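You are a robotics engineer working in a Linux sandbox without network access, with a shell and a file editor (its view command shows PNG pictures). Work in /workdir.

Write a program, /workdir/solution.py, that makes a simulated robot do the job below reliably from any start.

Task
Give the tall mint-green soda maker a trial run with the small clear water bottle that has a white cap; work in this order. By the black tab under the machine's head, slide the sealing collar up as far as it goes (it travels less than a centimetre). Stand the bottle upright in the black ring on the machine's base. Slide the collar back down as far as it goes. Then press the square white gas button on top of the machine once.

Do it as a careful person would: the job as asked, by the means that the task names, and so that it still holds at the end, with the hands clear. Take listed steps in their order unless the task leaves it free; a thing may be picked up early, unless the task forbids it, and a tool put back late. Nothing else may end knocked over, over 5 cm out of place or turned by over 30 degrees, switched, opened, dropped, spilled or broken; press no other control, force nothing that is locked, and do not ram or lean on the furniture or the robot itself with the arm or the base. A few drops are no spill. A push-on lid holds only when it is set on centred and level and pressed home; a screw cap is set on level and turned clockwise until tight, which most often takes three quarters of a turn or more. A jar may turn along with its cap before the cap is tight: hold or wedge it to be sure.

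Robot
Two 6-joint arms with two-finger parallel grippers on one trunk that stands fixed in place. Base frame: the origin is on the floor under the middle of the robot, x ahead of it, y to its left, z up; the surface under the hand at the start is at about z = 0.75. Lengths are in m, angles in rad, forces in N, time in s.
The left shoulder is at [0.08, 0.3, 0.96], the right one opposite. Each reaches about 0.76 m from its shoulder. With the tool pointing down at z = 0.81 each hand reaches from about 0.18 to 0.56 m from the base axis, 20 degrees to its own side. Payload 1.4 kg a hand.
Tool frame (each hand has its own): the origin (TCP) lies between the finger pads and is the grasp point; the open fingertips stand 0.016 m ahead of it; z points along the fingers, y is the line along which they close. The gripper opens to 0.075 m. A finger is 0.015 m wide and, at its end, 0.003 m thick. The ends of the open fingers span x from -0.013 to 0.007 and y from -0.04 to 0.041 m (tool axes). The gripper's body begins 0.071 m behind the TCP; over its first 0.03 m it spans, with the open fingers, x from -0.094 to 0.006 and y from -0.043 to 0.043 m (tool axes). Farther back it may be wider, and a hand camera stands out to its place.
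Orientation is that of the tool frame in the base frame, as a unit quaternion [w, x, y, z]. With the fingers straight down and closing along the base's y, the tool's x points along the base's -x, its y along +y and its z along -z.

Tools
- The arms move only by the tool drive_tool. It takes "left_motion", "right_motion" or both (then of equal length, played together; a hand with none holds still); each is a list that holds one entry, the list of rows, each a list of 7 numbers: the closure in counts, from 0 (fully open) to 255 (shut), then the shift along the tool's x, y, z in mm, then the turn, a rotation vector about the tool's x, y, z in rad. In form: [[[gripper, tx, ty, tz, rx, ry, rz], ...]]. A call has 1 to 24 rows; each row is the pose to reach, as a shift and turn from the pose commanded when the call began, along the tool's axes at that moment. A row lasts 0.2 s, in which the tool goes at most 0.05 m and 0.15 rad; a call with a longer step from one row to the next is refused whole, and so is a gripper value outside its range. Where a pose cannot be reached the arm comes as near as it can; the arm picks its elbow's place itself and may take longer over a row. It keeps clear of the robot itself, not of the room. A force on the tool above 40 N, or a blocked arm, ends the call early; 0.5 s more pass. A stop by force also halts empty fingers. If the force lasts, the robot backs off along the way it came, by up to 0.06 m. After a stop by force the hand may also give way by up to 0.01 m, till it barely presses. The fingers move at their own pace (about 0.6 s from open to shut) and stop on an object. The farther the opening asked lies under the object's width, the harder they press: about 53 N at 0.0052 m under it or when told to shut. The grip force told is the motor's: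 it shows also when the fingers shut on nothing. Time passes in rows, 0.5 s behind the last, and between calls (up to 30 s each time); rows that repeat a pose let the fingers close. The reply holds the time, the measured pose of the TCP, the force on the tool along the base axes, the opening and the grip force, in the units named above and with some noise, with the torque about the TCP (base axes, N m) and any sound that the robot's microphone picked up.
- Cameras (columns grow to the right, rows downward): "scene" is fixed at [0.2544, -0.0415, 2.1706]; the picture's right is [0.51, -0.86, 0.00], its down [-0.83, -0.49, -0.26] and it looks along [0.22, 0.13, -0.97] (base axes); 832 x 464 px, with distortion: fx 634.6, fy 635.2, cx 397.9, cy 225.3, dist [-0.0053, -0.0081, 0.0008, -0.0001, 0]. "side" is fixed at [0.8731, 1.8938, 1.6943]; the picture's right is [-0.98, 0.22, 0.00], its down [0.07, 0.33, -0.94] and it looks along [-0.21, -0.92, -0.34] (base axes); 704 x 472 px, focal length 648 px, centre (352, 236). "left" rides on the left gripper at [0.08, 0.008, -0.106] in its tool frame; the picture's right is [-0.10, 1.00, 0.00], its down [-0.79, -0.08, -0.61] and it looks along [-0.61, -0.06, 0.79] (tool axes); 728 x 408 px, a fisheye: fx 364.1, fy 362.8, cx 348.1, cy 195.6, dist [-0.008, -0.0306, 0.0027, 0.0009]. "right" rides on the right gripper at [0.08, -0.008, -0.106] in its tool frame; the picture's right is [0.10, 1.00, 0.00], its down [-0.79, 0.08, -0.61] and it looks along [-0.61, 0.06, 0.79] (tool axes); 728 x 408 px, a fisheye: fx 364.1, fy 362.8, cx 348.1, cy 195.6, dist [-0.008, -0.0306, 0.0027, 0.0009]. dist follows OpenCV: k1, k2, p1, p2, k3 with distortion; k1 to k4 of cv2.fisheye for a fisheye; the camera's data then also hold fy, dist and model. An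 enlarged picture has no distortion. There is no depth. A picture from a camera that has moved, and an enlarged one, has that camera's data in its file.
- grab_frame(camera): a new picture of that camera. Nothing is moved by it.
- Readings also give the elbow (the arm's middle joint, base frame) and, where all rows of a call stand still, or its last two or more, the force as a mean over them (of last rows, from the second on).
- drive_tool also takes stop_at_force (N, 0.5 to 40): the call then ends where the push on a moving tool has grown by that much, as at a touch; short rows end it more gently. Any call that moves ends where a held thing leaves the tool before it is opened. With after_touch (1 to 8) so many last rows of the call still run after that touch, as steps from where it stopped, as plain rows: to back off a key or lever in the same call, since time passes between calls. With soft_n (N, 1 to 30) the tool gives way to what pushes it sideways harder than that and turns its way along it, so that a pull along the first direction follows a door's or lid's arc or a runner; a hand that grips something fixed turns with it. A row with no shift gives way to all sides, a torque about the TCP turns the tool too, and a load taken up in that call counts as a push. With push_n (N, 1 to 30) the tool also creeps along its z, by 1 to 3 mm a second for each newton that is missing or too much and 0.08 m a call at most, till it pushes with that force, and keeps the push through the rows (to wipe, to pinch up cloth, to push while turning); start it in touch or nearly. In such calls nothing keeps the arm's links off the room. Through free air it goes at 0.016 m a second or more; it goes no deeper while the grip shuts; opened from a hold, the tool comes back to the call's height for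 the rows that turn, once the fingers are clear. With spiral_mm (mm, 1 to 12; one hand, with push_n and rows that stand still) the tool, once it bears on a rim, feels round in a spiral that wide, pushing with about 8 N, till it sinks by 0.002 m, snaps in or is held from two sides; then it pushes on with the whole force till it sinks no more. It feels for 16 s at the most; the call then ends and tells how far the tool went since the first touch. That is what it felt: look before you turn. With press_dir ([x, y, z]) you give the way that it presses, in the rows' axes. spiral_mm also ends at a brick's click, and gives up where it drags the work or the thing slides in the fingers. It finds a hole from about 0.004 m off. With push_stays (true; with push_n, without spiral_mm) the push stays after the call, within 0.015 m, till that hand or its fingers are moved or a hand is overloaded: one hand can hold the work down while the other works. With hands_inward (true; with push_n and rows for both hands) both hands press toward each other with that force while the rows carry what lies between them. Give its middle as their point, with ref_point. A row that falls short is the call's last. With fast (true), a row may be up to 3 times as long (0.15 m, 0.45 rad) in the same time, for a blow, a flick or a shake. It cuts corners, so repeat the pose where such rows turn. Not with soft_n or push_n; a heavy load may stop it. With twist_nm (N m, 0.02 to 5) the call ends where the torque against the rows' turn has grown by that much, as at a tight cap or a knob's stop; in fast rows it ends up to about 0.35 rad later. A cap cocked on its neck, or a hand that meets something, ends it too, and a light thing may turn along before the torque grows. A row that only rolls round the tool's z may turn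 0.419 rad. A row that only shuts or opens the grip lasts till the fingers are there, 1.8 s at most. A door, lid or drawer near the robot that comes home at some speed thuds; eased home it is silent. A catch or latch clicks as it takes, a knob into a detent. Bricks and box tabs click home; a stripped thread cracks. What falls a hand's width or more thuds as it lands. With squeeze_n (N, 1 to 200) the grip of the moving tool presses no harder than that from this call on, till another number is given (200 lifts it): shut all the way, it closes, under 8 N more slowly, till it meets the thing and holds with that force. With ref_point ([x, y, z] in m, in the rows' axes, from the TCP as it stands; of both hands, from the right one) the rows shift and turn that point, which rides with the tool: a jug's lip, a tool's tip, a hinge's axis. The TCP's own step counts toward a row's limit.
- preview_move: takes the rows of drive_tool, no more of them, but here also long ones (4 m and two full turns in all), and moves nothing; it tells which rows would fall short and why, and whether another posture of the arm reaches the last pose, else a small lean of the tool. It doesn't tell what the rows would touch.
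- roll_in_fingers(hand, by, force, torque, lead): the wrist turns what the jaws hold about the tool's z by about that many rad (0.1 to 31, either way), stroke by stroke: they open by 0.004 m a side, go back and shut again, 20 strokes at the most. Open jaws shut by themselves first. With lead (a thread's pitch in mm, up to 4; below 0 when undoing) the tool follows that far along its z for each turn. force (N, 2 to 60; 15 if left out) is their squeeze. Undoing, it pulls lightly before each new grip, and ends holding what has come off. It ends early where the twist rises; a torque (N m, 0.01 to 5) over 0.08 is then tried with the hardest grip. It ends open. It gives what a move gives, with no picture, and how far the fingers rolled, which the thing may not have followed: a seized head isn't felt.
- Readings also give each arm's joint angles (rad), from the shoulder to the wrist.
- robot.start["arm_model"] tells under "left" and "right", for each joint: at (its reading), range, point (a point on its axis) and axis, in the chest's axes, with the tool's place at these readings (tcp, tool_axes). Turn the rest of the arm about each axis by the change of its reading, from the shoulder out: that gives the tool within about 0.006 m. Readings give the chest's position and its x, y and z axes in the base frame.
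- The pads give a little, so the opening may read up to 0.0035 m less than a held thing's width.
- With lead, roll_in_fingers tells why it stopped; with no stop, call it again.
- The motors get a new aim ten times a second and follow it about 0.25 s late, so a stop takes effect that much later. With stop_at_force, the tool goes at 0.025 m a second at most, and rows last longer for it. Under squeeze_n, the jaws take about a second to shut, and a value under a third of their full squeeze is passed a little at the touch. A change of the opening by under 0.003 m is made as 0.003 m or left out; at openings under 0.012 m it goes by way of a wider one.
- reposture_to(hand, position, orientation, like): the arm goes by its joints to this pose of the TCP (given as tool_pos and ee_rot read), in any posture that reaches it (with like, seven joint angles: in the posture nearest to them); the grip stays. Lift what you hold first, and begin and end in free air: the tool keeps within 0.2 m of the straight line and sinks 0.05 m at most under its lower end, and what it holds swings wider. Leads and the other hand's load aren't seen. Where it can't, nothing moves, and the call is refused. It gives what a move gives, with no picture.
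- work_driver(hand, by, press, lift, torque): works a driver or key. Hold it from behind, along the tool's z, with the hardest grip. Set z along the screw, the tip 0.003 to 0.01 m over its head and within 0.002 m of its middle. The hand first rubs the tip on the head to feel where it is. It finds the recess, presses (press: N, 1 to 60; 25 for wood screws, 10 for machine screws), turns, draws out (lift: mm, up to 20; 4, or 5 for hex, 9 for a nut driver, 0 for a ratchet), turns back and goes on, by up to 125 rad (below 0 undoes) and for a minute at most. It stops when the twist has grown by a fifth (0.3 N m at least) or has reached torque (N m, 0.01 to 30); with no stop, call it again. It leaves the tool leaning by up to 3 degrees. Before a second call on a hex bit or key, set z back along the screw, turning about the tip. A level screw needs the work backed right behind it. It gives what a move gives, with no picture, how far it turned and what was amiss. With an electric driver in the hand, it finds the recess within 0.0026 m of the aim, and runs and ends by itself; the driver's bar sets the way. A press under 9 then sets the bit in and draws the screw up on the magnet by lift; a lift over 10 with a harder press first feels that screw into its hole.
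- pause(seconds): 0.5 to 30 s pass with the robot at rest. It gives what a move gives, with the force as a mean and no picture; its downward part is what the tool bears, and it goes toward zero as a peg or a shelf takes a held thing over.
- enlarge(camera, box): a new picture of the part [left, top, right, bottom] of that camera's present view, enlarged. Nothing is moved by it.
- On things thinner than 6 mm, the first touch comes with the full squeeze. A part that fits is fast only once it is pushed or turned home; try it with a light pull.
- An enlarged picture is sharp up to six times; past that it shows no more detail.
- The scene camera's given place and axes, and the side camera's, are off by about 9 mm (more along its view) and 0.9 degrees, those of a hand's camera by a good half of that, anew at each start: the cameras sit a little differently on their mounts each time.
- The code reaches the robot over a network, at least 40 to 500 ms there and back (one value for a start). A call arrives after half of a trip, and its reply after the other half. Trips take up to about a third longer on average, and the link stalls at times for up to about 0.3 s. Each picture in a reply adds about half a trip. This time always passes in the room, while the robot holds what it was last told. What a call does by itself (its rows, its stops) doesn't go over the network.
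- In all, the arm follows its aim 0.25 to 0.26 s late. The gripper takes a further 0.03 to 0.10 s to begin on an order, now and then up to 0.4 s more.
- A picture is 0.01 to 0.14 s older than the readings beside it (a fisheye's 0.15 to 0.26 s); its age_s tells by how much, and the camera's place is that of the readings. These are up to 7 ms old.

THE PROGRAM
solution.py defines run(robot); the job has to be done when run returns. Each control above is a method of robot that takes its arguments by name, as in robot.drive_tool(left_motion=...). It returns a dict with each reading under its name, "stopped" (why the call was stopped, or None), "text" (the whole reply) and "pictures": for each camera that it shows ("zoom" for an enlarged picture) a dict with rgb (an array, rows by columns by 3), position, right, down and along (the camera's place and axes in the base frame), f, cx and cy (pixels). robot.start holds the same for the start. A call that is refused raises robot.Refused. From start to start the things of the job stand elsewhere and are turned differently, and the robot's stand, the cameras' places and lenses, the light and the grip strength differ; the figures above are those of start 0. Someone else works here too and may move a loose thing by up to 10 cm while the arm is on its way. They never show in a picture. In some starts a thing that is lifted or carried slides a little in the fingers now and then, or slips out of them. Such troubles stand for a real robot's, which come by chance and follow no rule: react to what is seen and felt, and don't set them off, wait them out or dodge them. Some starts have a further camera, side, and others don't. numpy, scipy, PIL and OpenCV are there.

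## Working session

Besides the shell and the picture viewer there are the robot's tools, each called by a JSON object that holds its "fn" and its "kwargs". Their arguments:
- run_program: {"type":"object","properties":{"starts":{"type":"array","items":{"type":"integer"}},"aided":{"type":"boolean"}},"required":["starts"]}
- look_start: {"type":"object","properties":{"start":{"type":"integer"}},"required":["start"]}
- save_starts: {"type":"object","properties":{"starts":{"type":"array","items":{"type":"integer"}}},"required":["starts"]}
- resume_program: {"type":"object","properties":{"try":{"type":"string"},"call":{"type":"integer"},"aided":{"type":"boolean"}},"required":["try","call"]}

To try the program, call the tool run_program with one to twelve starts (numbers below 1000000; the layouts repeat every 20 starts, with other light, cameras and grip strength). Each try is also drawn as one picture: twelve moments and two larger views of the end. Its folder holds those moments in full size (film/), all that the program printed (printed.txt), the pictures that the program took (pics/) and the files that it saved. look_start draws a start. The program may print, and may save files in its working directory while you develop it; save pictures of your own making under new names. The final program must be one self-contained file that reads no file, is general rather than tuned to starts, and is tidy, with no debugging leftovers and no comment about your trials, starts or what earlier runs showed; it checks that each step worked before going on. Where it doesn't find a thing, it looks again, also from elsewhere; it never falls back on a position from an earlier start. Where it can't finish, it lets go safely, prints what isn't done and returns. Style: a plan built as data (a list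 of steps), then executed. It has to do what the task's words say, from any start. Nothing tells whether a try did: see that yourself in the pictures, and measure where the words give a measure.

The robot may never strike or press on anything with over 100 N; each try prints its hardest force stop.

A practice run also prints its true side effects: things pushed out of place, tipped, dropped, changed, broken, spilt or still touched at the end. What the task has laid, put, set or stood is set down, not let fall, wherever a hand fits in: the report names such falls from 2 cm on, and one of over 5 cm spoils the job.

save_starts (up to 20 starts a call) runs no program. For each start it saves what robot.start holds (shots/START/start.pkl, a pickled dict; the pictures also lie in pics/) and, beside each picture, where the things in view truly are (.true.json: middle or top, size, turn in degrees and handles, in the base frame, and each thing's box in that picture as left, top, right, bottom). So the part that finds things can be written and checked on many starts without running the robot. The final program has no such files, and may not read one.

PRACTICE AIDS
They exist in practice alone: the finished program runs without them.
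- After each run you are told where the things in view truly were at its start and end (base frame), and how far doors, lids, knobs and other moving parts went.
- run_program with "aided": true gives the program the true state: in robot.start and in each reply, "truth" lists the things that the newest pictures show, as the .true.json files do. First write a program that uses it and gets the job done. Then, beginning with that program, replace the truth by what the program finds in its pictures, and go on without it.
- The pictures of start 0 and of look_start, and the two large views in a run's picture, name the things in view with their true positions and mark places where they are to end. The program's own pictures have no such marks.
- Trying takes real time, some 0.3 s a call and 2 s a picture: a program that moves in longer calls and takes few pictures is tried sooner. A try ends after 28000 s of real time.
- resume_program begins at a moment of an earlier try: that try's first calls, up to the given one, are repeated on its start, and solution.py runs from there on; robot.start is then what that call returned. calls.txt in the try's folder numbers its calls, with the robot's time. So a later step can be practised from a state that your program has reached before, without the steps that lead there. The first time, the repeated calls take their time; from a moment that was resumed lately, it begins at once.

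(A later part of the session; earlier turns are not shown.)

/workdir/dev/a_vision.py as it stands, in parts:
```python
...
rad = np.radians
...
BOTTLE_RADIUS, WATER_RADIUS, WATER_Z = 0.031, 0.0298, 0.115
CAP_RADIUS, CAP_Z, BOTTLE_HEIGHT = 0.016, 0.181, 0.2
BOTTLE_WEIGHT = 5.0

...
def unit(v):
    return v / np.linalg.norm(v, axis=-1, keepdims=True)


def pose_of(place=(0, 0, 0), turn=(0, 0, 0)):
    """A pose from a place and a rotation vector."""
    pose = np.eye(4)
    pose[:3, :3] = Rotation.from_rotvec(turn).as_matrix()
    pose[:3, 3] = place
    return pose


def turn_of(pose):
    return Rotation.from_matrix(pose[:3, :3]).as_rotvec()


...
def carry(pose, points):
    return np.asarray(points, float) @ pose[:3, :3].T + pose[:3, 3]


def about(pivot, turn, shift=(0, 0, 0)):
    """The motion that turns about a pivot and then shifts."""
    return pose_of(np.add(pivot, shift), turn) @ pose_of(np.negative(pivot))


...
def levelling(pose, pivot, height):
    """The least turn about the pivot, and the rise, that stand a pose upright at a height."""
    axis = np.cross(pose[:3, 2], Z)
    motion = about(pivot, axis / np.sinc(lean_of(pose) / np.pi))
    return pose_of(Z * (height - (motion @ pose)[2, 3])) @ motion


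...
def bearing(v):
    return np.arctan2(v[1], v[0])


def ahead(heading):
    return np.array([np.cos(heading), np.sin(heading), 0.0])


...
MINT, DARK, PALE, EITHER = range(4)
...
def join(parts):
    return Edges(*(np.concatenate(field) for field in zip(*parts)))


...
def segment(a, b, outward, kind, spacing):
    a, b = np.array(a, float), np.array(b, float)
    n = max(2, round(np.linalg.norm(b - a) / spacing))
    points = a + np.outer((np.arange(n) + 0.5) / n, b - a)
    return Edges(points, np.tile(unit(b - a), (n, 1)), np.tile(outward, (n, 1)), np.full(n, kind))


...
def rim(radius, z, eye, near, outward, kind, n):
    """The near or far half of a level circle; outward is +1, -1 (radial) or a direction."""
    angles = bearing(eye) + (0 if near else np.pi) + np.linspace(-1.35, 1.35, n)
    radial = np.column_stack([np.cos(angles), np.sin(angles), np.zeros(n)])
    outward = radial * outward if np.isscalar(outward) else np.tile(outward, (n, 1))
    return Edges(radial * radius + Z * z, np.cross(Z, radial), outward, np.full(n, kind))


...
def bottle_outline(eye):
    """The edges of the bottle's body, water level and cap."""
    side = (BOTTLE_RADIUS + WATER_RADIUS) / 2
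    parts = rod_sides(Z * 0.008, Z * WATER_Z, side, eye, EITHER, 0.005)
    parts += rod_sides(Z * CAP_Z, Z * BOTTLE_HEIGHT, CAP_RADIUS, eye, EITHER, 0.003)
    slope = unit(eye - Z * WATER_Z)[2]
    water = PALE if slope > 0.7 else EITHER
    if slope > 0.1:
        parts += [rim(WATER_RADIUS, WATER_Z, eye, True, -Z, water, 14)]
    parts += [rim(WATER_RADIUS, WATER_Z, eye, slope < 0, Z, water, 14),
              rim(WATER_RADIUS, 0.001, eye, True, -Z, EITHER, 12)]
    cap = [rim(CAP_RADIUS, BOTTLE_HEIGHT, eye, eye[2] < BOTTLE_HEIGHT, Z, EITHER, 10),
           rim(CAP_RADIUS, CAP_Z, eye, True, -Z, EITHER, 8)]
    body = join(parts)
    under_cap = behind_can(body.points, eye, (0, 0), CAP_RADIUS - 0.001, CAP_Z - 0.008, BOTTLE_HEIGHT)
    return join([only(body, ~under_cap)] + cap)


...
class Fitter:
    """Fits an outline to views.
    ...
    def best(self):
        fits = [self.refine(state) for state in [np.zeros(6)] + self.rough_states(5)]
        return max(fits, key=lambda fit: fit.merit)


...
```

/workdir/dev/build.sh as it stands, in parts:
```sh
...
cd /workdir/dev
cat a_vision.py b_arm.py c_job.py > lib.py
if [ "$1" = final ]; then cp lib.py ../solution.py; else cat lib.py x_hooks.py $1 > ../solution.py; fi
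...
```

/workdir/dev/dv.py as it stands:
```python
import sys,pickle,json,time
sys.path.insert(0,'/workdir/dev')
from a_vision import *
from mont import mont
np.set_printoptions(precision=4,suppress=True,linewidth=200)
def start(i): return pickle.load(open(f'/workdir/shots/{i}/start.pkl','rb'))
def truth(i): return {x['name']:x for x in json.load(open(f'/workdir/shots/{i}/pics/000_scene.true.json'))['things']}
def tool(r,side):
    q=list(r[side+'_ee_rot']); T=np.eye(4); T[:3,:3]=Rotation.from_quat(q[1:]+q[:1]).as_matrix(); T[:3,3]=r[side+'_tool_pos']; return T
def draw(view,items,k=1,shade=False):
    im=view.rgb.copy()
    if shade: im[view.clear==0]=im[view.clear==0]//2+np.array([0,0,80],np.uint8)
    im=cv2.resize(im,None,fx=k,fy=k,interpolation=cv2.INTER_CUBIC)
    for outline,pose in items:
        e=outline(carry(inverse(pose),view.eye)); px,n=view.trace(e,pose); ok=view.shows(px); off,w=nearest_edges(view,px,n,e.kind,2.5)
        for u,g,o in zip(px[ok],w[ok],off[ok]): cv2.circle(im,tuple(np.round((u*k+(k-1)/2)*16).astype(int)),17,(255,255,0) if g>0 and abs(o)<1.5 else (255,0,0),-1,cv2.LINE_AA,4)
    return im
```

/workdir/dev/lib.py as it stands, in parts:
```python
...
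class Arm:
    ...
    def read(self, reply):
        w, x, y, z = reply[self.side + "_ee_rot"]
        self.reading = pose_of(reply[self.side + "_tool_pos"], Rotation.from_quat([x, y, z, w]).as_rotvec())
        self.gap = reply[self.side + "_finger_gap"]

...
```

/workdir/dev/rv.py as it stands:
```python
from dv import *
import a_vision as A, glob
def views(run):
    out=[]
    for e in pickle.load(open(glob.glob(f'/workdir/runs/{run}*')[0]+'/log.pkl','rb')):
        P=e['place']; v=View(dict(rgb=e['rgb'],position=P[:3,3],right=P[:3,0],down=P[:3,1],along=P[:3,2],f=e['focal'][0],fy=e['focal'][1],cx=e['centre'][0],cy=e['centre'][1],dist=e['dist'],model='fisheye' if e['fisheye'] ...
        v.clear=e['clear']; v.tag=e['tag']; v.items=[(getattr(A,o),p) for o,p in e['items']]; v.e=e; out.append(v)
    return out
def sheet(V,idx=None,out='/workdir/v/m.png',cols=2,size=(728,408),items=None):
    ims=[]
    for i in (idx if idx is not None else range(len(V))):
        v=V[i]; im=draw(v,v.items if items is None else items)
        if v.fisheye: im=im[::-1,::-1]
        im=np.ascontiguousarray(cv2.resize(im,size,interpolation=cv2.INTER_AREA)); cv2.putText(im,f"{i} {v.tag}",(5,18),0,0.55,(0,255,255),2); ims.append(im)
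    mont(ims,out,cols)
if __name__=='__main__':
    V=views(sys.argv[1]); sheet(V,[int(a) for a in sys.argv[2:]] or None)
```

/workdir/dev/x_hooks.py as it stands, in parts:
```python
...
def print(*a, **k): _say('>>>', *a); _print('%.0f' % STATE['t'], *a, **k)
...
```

View /workdir/v/m.png

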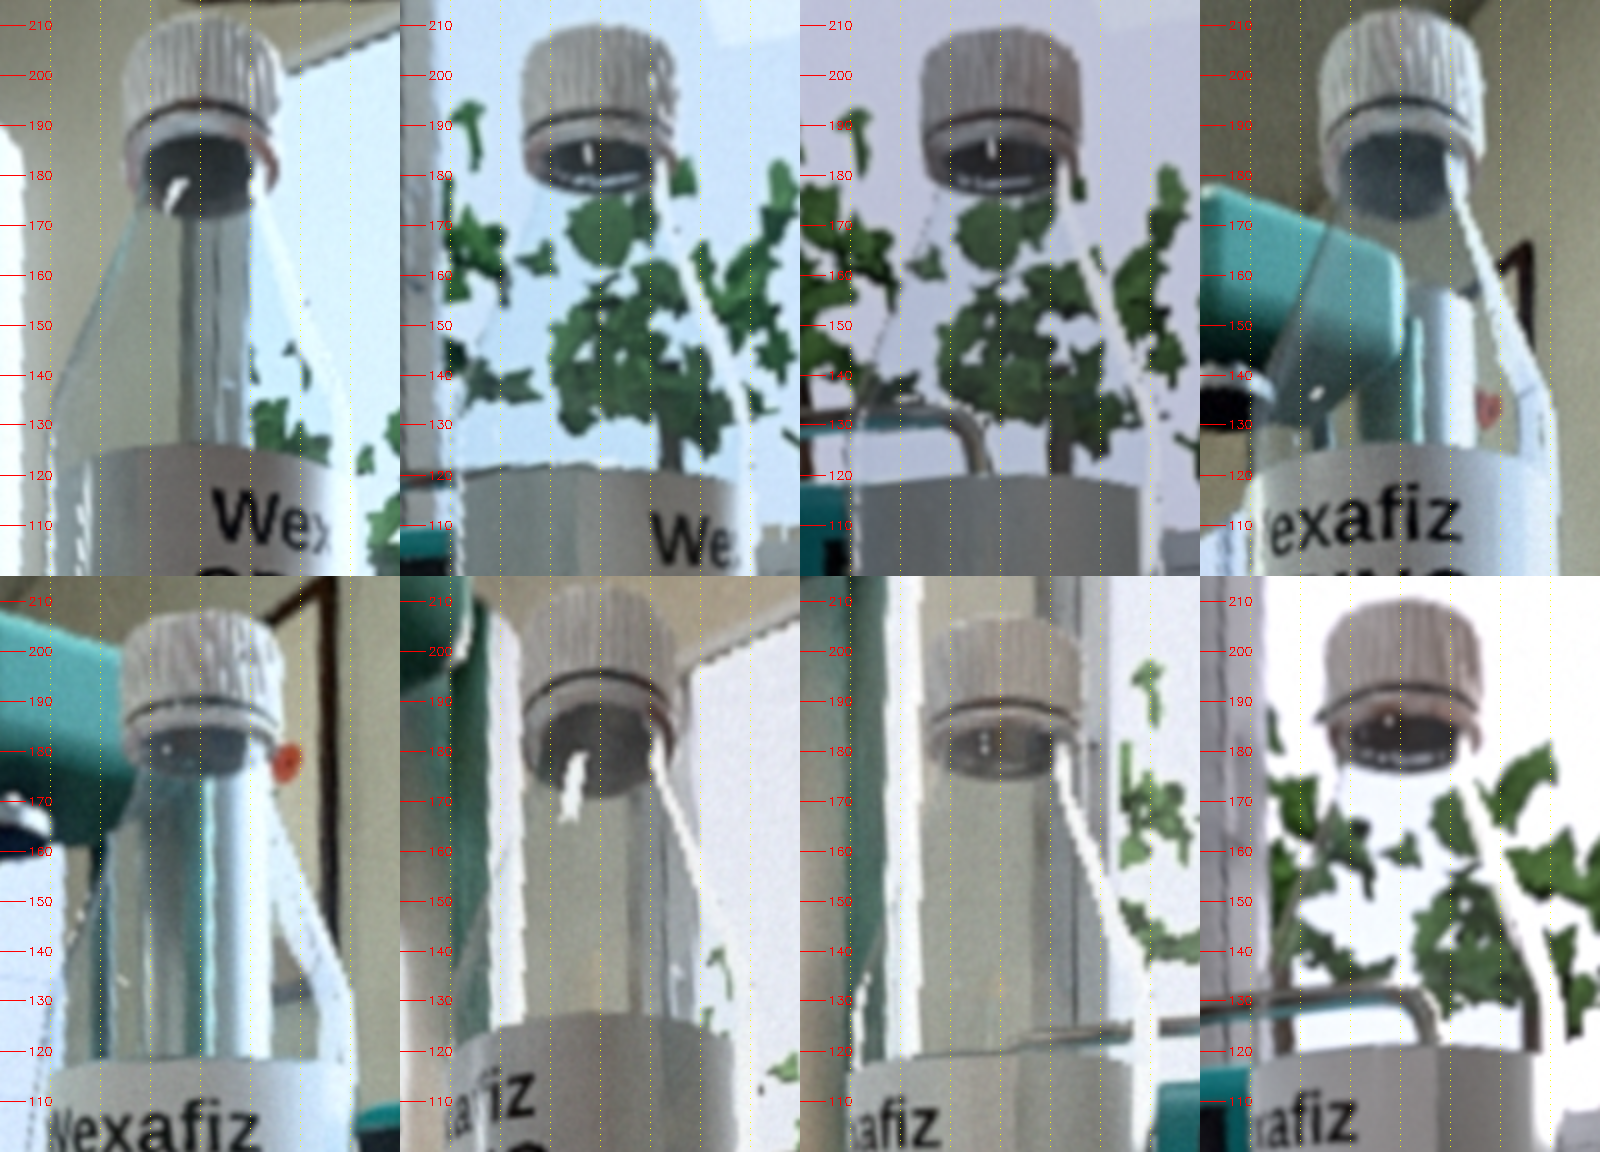

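```bash
cd /workdir/dev && python3 - <<'E'
s=open('a_vision.py').read()
s=s.replace('''CAP_RADIUS, CAP_Z, BOTTLE_HEIGHT = 0.016, 0.181, 0.2
''','''SHOULDER_Z, NECK_RADIUS, CAP_RADIUS, CAP_Z, BOTTLE_HEIGHT = 0.131, 0.0125, 0.016, 0.18, 0.2
''')
s=s.replace('''    body = join(parts)
    under_cap''','''    if unit(eye - Z * CAP_Z)[2] < -0.25:
        cap[1:] = [rim(NECK_RADIUS, CAP_Z, eye, near, 1, DARK, 10) for near in (True, False)]
        for out in (ahead(bearing(eye) + 1.5), ahead(bearing(eye) - 1.5)):
            parts += [segment(out * BOTTLE_RADIUS + Z * SHOULDER_Z, out * NECK_RADIUS + Z * (CAP_Z - 0.003), out,
                              EITHER, 0.007)]
    body = join(parts)
    under_cap''')
s=s.replace('''"""The edges of the bottle's body, water level and cap."""''','''"""The edges of the bottle's body, water level and cap; from below, also of its shoulders and neck."""''')
open('a_vision.py','w').write(s)
E
cat > close2_t.py <<'E'
from rv import *
import a_vision_v1 as O
rng=np.random.default_rng(0)
for run in '012_start0 012_start13 013_start2 013_start3 013_start5 013_start13'.split():
    V=views(run)
    for i,v in enumerate(V):
        if 'sight_bottle' not in v.tag: continue
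        T=v.e['truth']; M=v.e['machine']; c=np.array(T['soda maker stand']['top']); b=T['spring water bottle']
        true=(np.array(b['centre'])-c-Z*.1); g=M@pose_of(true); v.place=v.e['place0']
        out=[]
        for ol in (O.bottle_outline,bottle_outline):
            R=[];S=[];Ln=[]
            for k in range(6):
                g2=about(v.eye,rng.normal(0,rad(1),3),rng.normal(0,.004,3))@g
                f=Fitter([v],ol,g2,v.eye,rad(1.5),(.008,.008,.004)).best(); R.append((carry(f.pose,Z*.095)-carry(g,Z*.095))*1000); S.append(f.share); Ln.append(np.degrees(turn_of(levelling(f.pose,v.eye,0))[:2]))
            out.append('%s sd %s lean %s sd %.1f sh %.2f'%(np.median(R,0).round(),np.std(R,0).round(),np.median(Ln,0).round(1),np.std(Ln,0).max(),np.mean(S)))
        print(run,i,' | '.join(out))
E
python3 close2_t.py | sed 's/  */ /g; s/\[ /[/g; s/ \]/]/g; s/\. / /g; s/\.\]/]/g'
```

```text
012_start0 9 [2 -10 -9] sd [0 0 0] lean [3 -0.1] sd 0.2 sh 0.64 | [2 -10 -8] sd [1 1 1] lean [2.9 -0.6] sd 1.0 sh 0.57
012_start0 10 [-1 -1 -3] sd [2 2 1] lean [0.9 -0.8] sd 1.0 sh 0.50 | [-1 -2 -3] sd [4 3 3] lean [0.1 -0.9] sd 0.5 sh 0.47
012_start0 11 [0 4 -1] sd [6 2 3] lean [0.4 0.4] sd 0.8 sh 0.57 | [-2 2 -1] sd [2 2 3] lean [-0.1 0.2] sd 0.6 sh 0.55
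012_start13 9 [-1 6 6] sd [5 3 5] lean [-2 -0.4] sd 1.7 sh 0.51 | [6 6 10] sd [6 1 2] lean [-2.7 1.3] sd 1.0 sh 0.56
012_start13 10 [2 1 -2] sd [2 0 1] lean [0.1 -1.1] sd 0.7 sh 0.56 | [4 2 1] sd [4 2 3] lean [-0.3 0.3] sd 0.6 sh 0.54
012_start13 11 [6 -4 -5] sd [1 0 1] lean [-0.1 -1.2] sd 0.8 sh 0.78 | [6 -4 -4] sd [1 0 1] lean [-0.1 -0.4] sd 1.2 sh 0.70
013_start2 9 [3 -0 1] sd [1 0 0] lean [-0 -0.2] sd 0.5 sh 0.72 | [2 -1 1] sd [1 0 0] lean [0 0.2] sd 0.4 sh 0.69
013_start2 10 [-11 -18 9] sd [4 6 1] lean [-1.5 2.1] sd 1.0 sh 0.59 | [-12 -18 9] sd [0 0 0] lean [-1.4 1.7] sd 0.3 sh 0.57
013_start3 9 [0 -3 -1] sd [2 1 1] lean [0 -0.8] sd 0.7 sh 0.63 | [-1 -4 -2] sd [3 0 1] lean [0.1 -0.5] sd 0.7 sh 0.58
013_start3 10 [1 -4 -1] sd [4 2 3] lean [0.3 -1] sd 0.9 sh 0.53 | [-0 -4 -0] sd [2 1 1] lean [-0.2 0.5] sd 0.4 sh 0.52
013_start5 9 [1 -8 -3] sd [1 1 0] lean [0 -0.2] sd 0.5 sh 0.62 | [1 -7 -3] sd [1 1 0] lean [0.5 -0.7] sd 0.4 sh 0.62
013_start5 10 [0 1 -0] sd [0 0 0] lean [-0.1 -0.4] sd 0.2 sh 0.66 | [-0 0 -0] sd [0 0 0] lean [0.1 -0.7] sd 0.1 sh 0.68
013_start13 9 [11 5 -8] sd [7 5 2] lean [0.5 -1.6] sd 0.5 sh 0.55 | [0 -3 -1] sd [6 5 3] lean [0.6 0.3] sd 1.0 sh 0.49
013_start13 10 [-3 -7 -3] sd [0 0 0] lean [0.8 -0.2] sd 0.5 sh 0.53 | [-3 -6 -3] sd [1 0 0] lean [0.7 -0.7] sd 0.2 sh 0.52
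```

```bash
cd /workdir/dev && cat > close3_t.py <<'E'
from rv import *
rng=np.random.default_rng(0)
for run in '012_start0 012_start13 013_start2 013_start3 013_start5 013_start13'.split():
    V=views(run)
    for i,v in enumerate(V):
        if 'sight_bottle' not in v.tag: continue
        T=v.e['truth']; M=v.e['machine']; c=np.array(T['soda maker stand']['top']); b=T['spring water bottle']
        true=(np.array(b['centre'])-c-Z*.1); g=M@pose_of(true)
        out=[]
        for d in (.02,.04,.07,.1):
          for k in range(3):
            g2=pose_of(d*ahead(rng.uniform(0,7)))@g
            f=Fitter([v],bottle_outline,g2,v.eye,rad(1.5),(.008,.008,.004)).best(); e=np.linalg.norm(carry(f.pose,Z*.095)-carry(g,Z*.095))
            out.append('%2d:%.2f/%2d'%(e*1000,f.share,f.hits))
        print(run[4:],i,*out)
E
python3 close3_t.py
```

```text
start0 9  6:0.60/58  5:0.61/58  2:0.55/53 19:0.44/44 63:0.43/32 25:0.41/41 61:0.42/31 62:0.39/25 60:0.35/31 85:0.37/40 86:0.58/43 112:0.44/34
start0 10 11:0.46/51 13:0.46/51  3:0.46/50 48:0.38/40 28:0.36/42 33:0.37/37 60:0.34/28 72:0.43/24 52:0.32/39 101:0.44/49 122:0.40/23 112:0.47/18
start0 11  5:0.56/26  1:0.59/27  6:0.57/28 36:0.28/24 58:0.47/20 34:0.40/16 62:0.44/18 79:0.47/20 70:0.33/32 93:0.41/18 99:0.00/ 0 93:0.58/31
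start13 9  1:0.56/55 12:0.59/58 20:0.57/58 35:0.34/31 20:0.36/34 35:0.34/32 68:0.26/16 64:0.46/34 75:0.42/29 109:0.40/37 112:0.62/39 91:0.51/20
start13 10 13:0.56/59 12:0.58/61 11:0.56/59 30:0.33/31 21:0.55/58 22:0.54/57 65:0.69/34 81:0.44/40 69:0.48/19 88:0.35/24 111:0.74/41 105:0.31/34
start13 11 34:0.62/23 41:0.49/23 11:0.47/25 38:0.55/17 34:0.62/23 29:0.41/16 72:0.75/30 69:0.31/31 74:0.43/19 86:0.31/25 99:0.41/12 97:0.30/31
start2 9 26:0.70/62 28:0.50/48 26:0.69/61 32:0.35/30 28:0.70/61 41:0.43/40 71:0.42/41 70:0.32/26 51:0.35/31 90:0.29/23 90:0.29/23 101:0.44/35
start2 10 30:0.32/32 24:0.58/59 24:0.58/60 39:0.24/24 33:0.24/25 23:0.55/57 69:0.23/23 74:0.27/26 73:0.23/23 96:0.15/15 92:0.27/29 102:0.27/27
start3 9 16:0.56/48 28:0.59/52 27:0.58/51 47:0.37/28 20:0.44/35 59:0.35/27 59:0.32/25 67:0.43/36 66:0.41/32 89:0.21/16 89:0.24/19 89:0.44/39
start3 10  7:0.49/49 12:0.53/51 17:0.53/51 29:0.49/51 24:0.24/23 28:0.49/51 71:0.33/19 52:0.25/22 71:0.37/38 93:0.40/41 110:0.32/21 93:0.40/41
start5 9  1:0.64/59  2:0.65/59  2:0.60/55 35:0.43/36 54:0.43/40 54:0.43/39 66:0.30/27 74:0.43/42 77:0.42/40 83:0.32/28 90:0.20/15 97:0.24/15
start5 10  2:0.68/70  3:0.68/69  1:0.68/70 26:0.29/25 26:0.28/26 37:0.37/28 72:0.34/36 62:0.37/26 63:0.36/16 100:0.36/ 5 102:0.42/19 87:0.44/48
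start13 9 10:0.51/48 11:0.48/47 11:0.48/47 46:0.35/32 41:0.36/35 46:0.36/33 65:0.39/37 54:0.39/30 68:0.38/36 101:0.51/20 126:0.42/31 88:0.46/21
start13 10 18:0.43/47 12:0.44/47  7:0.51/53 26:0.46/51 57:0.46/30 25:0.33/31 71:0.50/21 54:0.34/38 71:0.44/28 115:0.54/34 121:0.58/41 99:0.30/30
```

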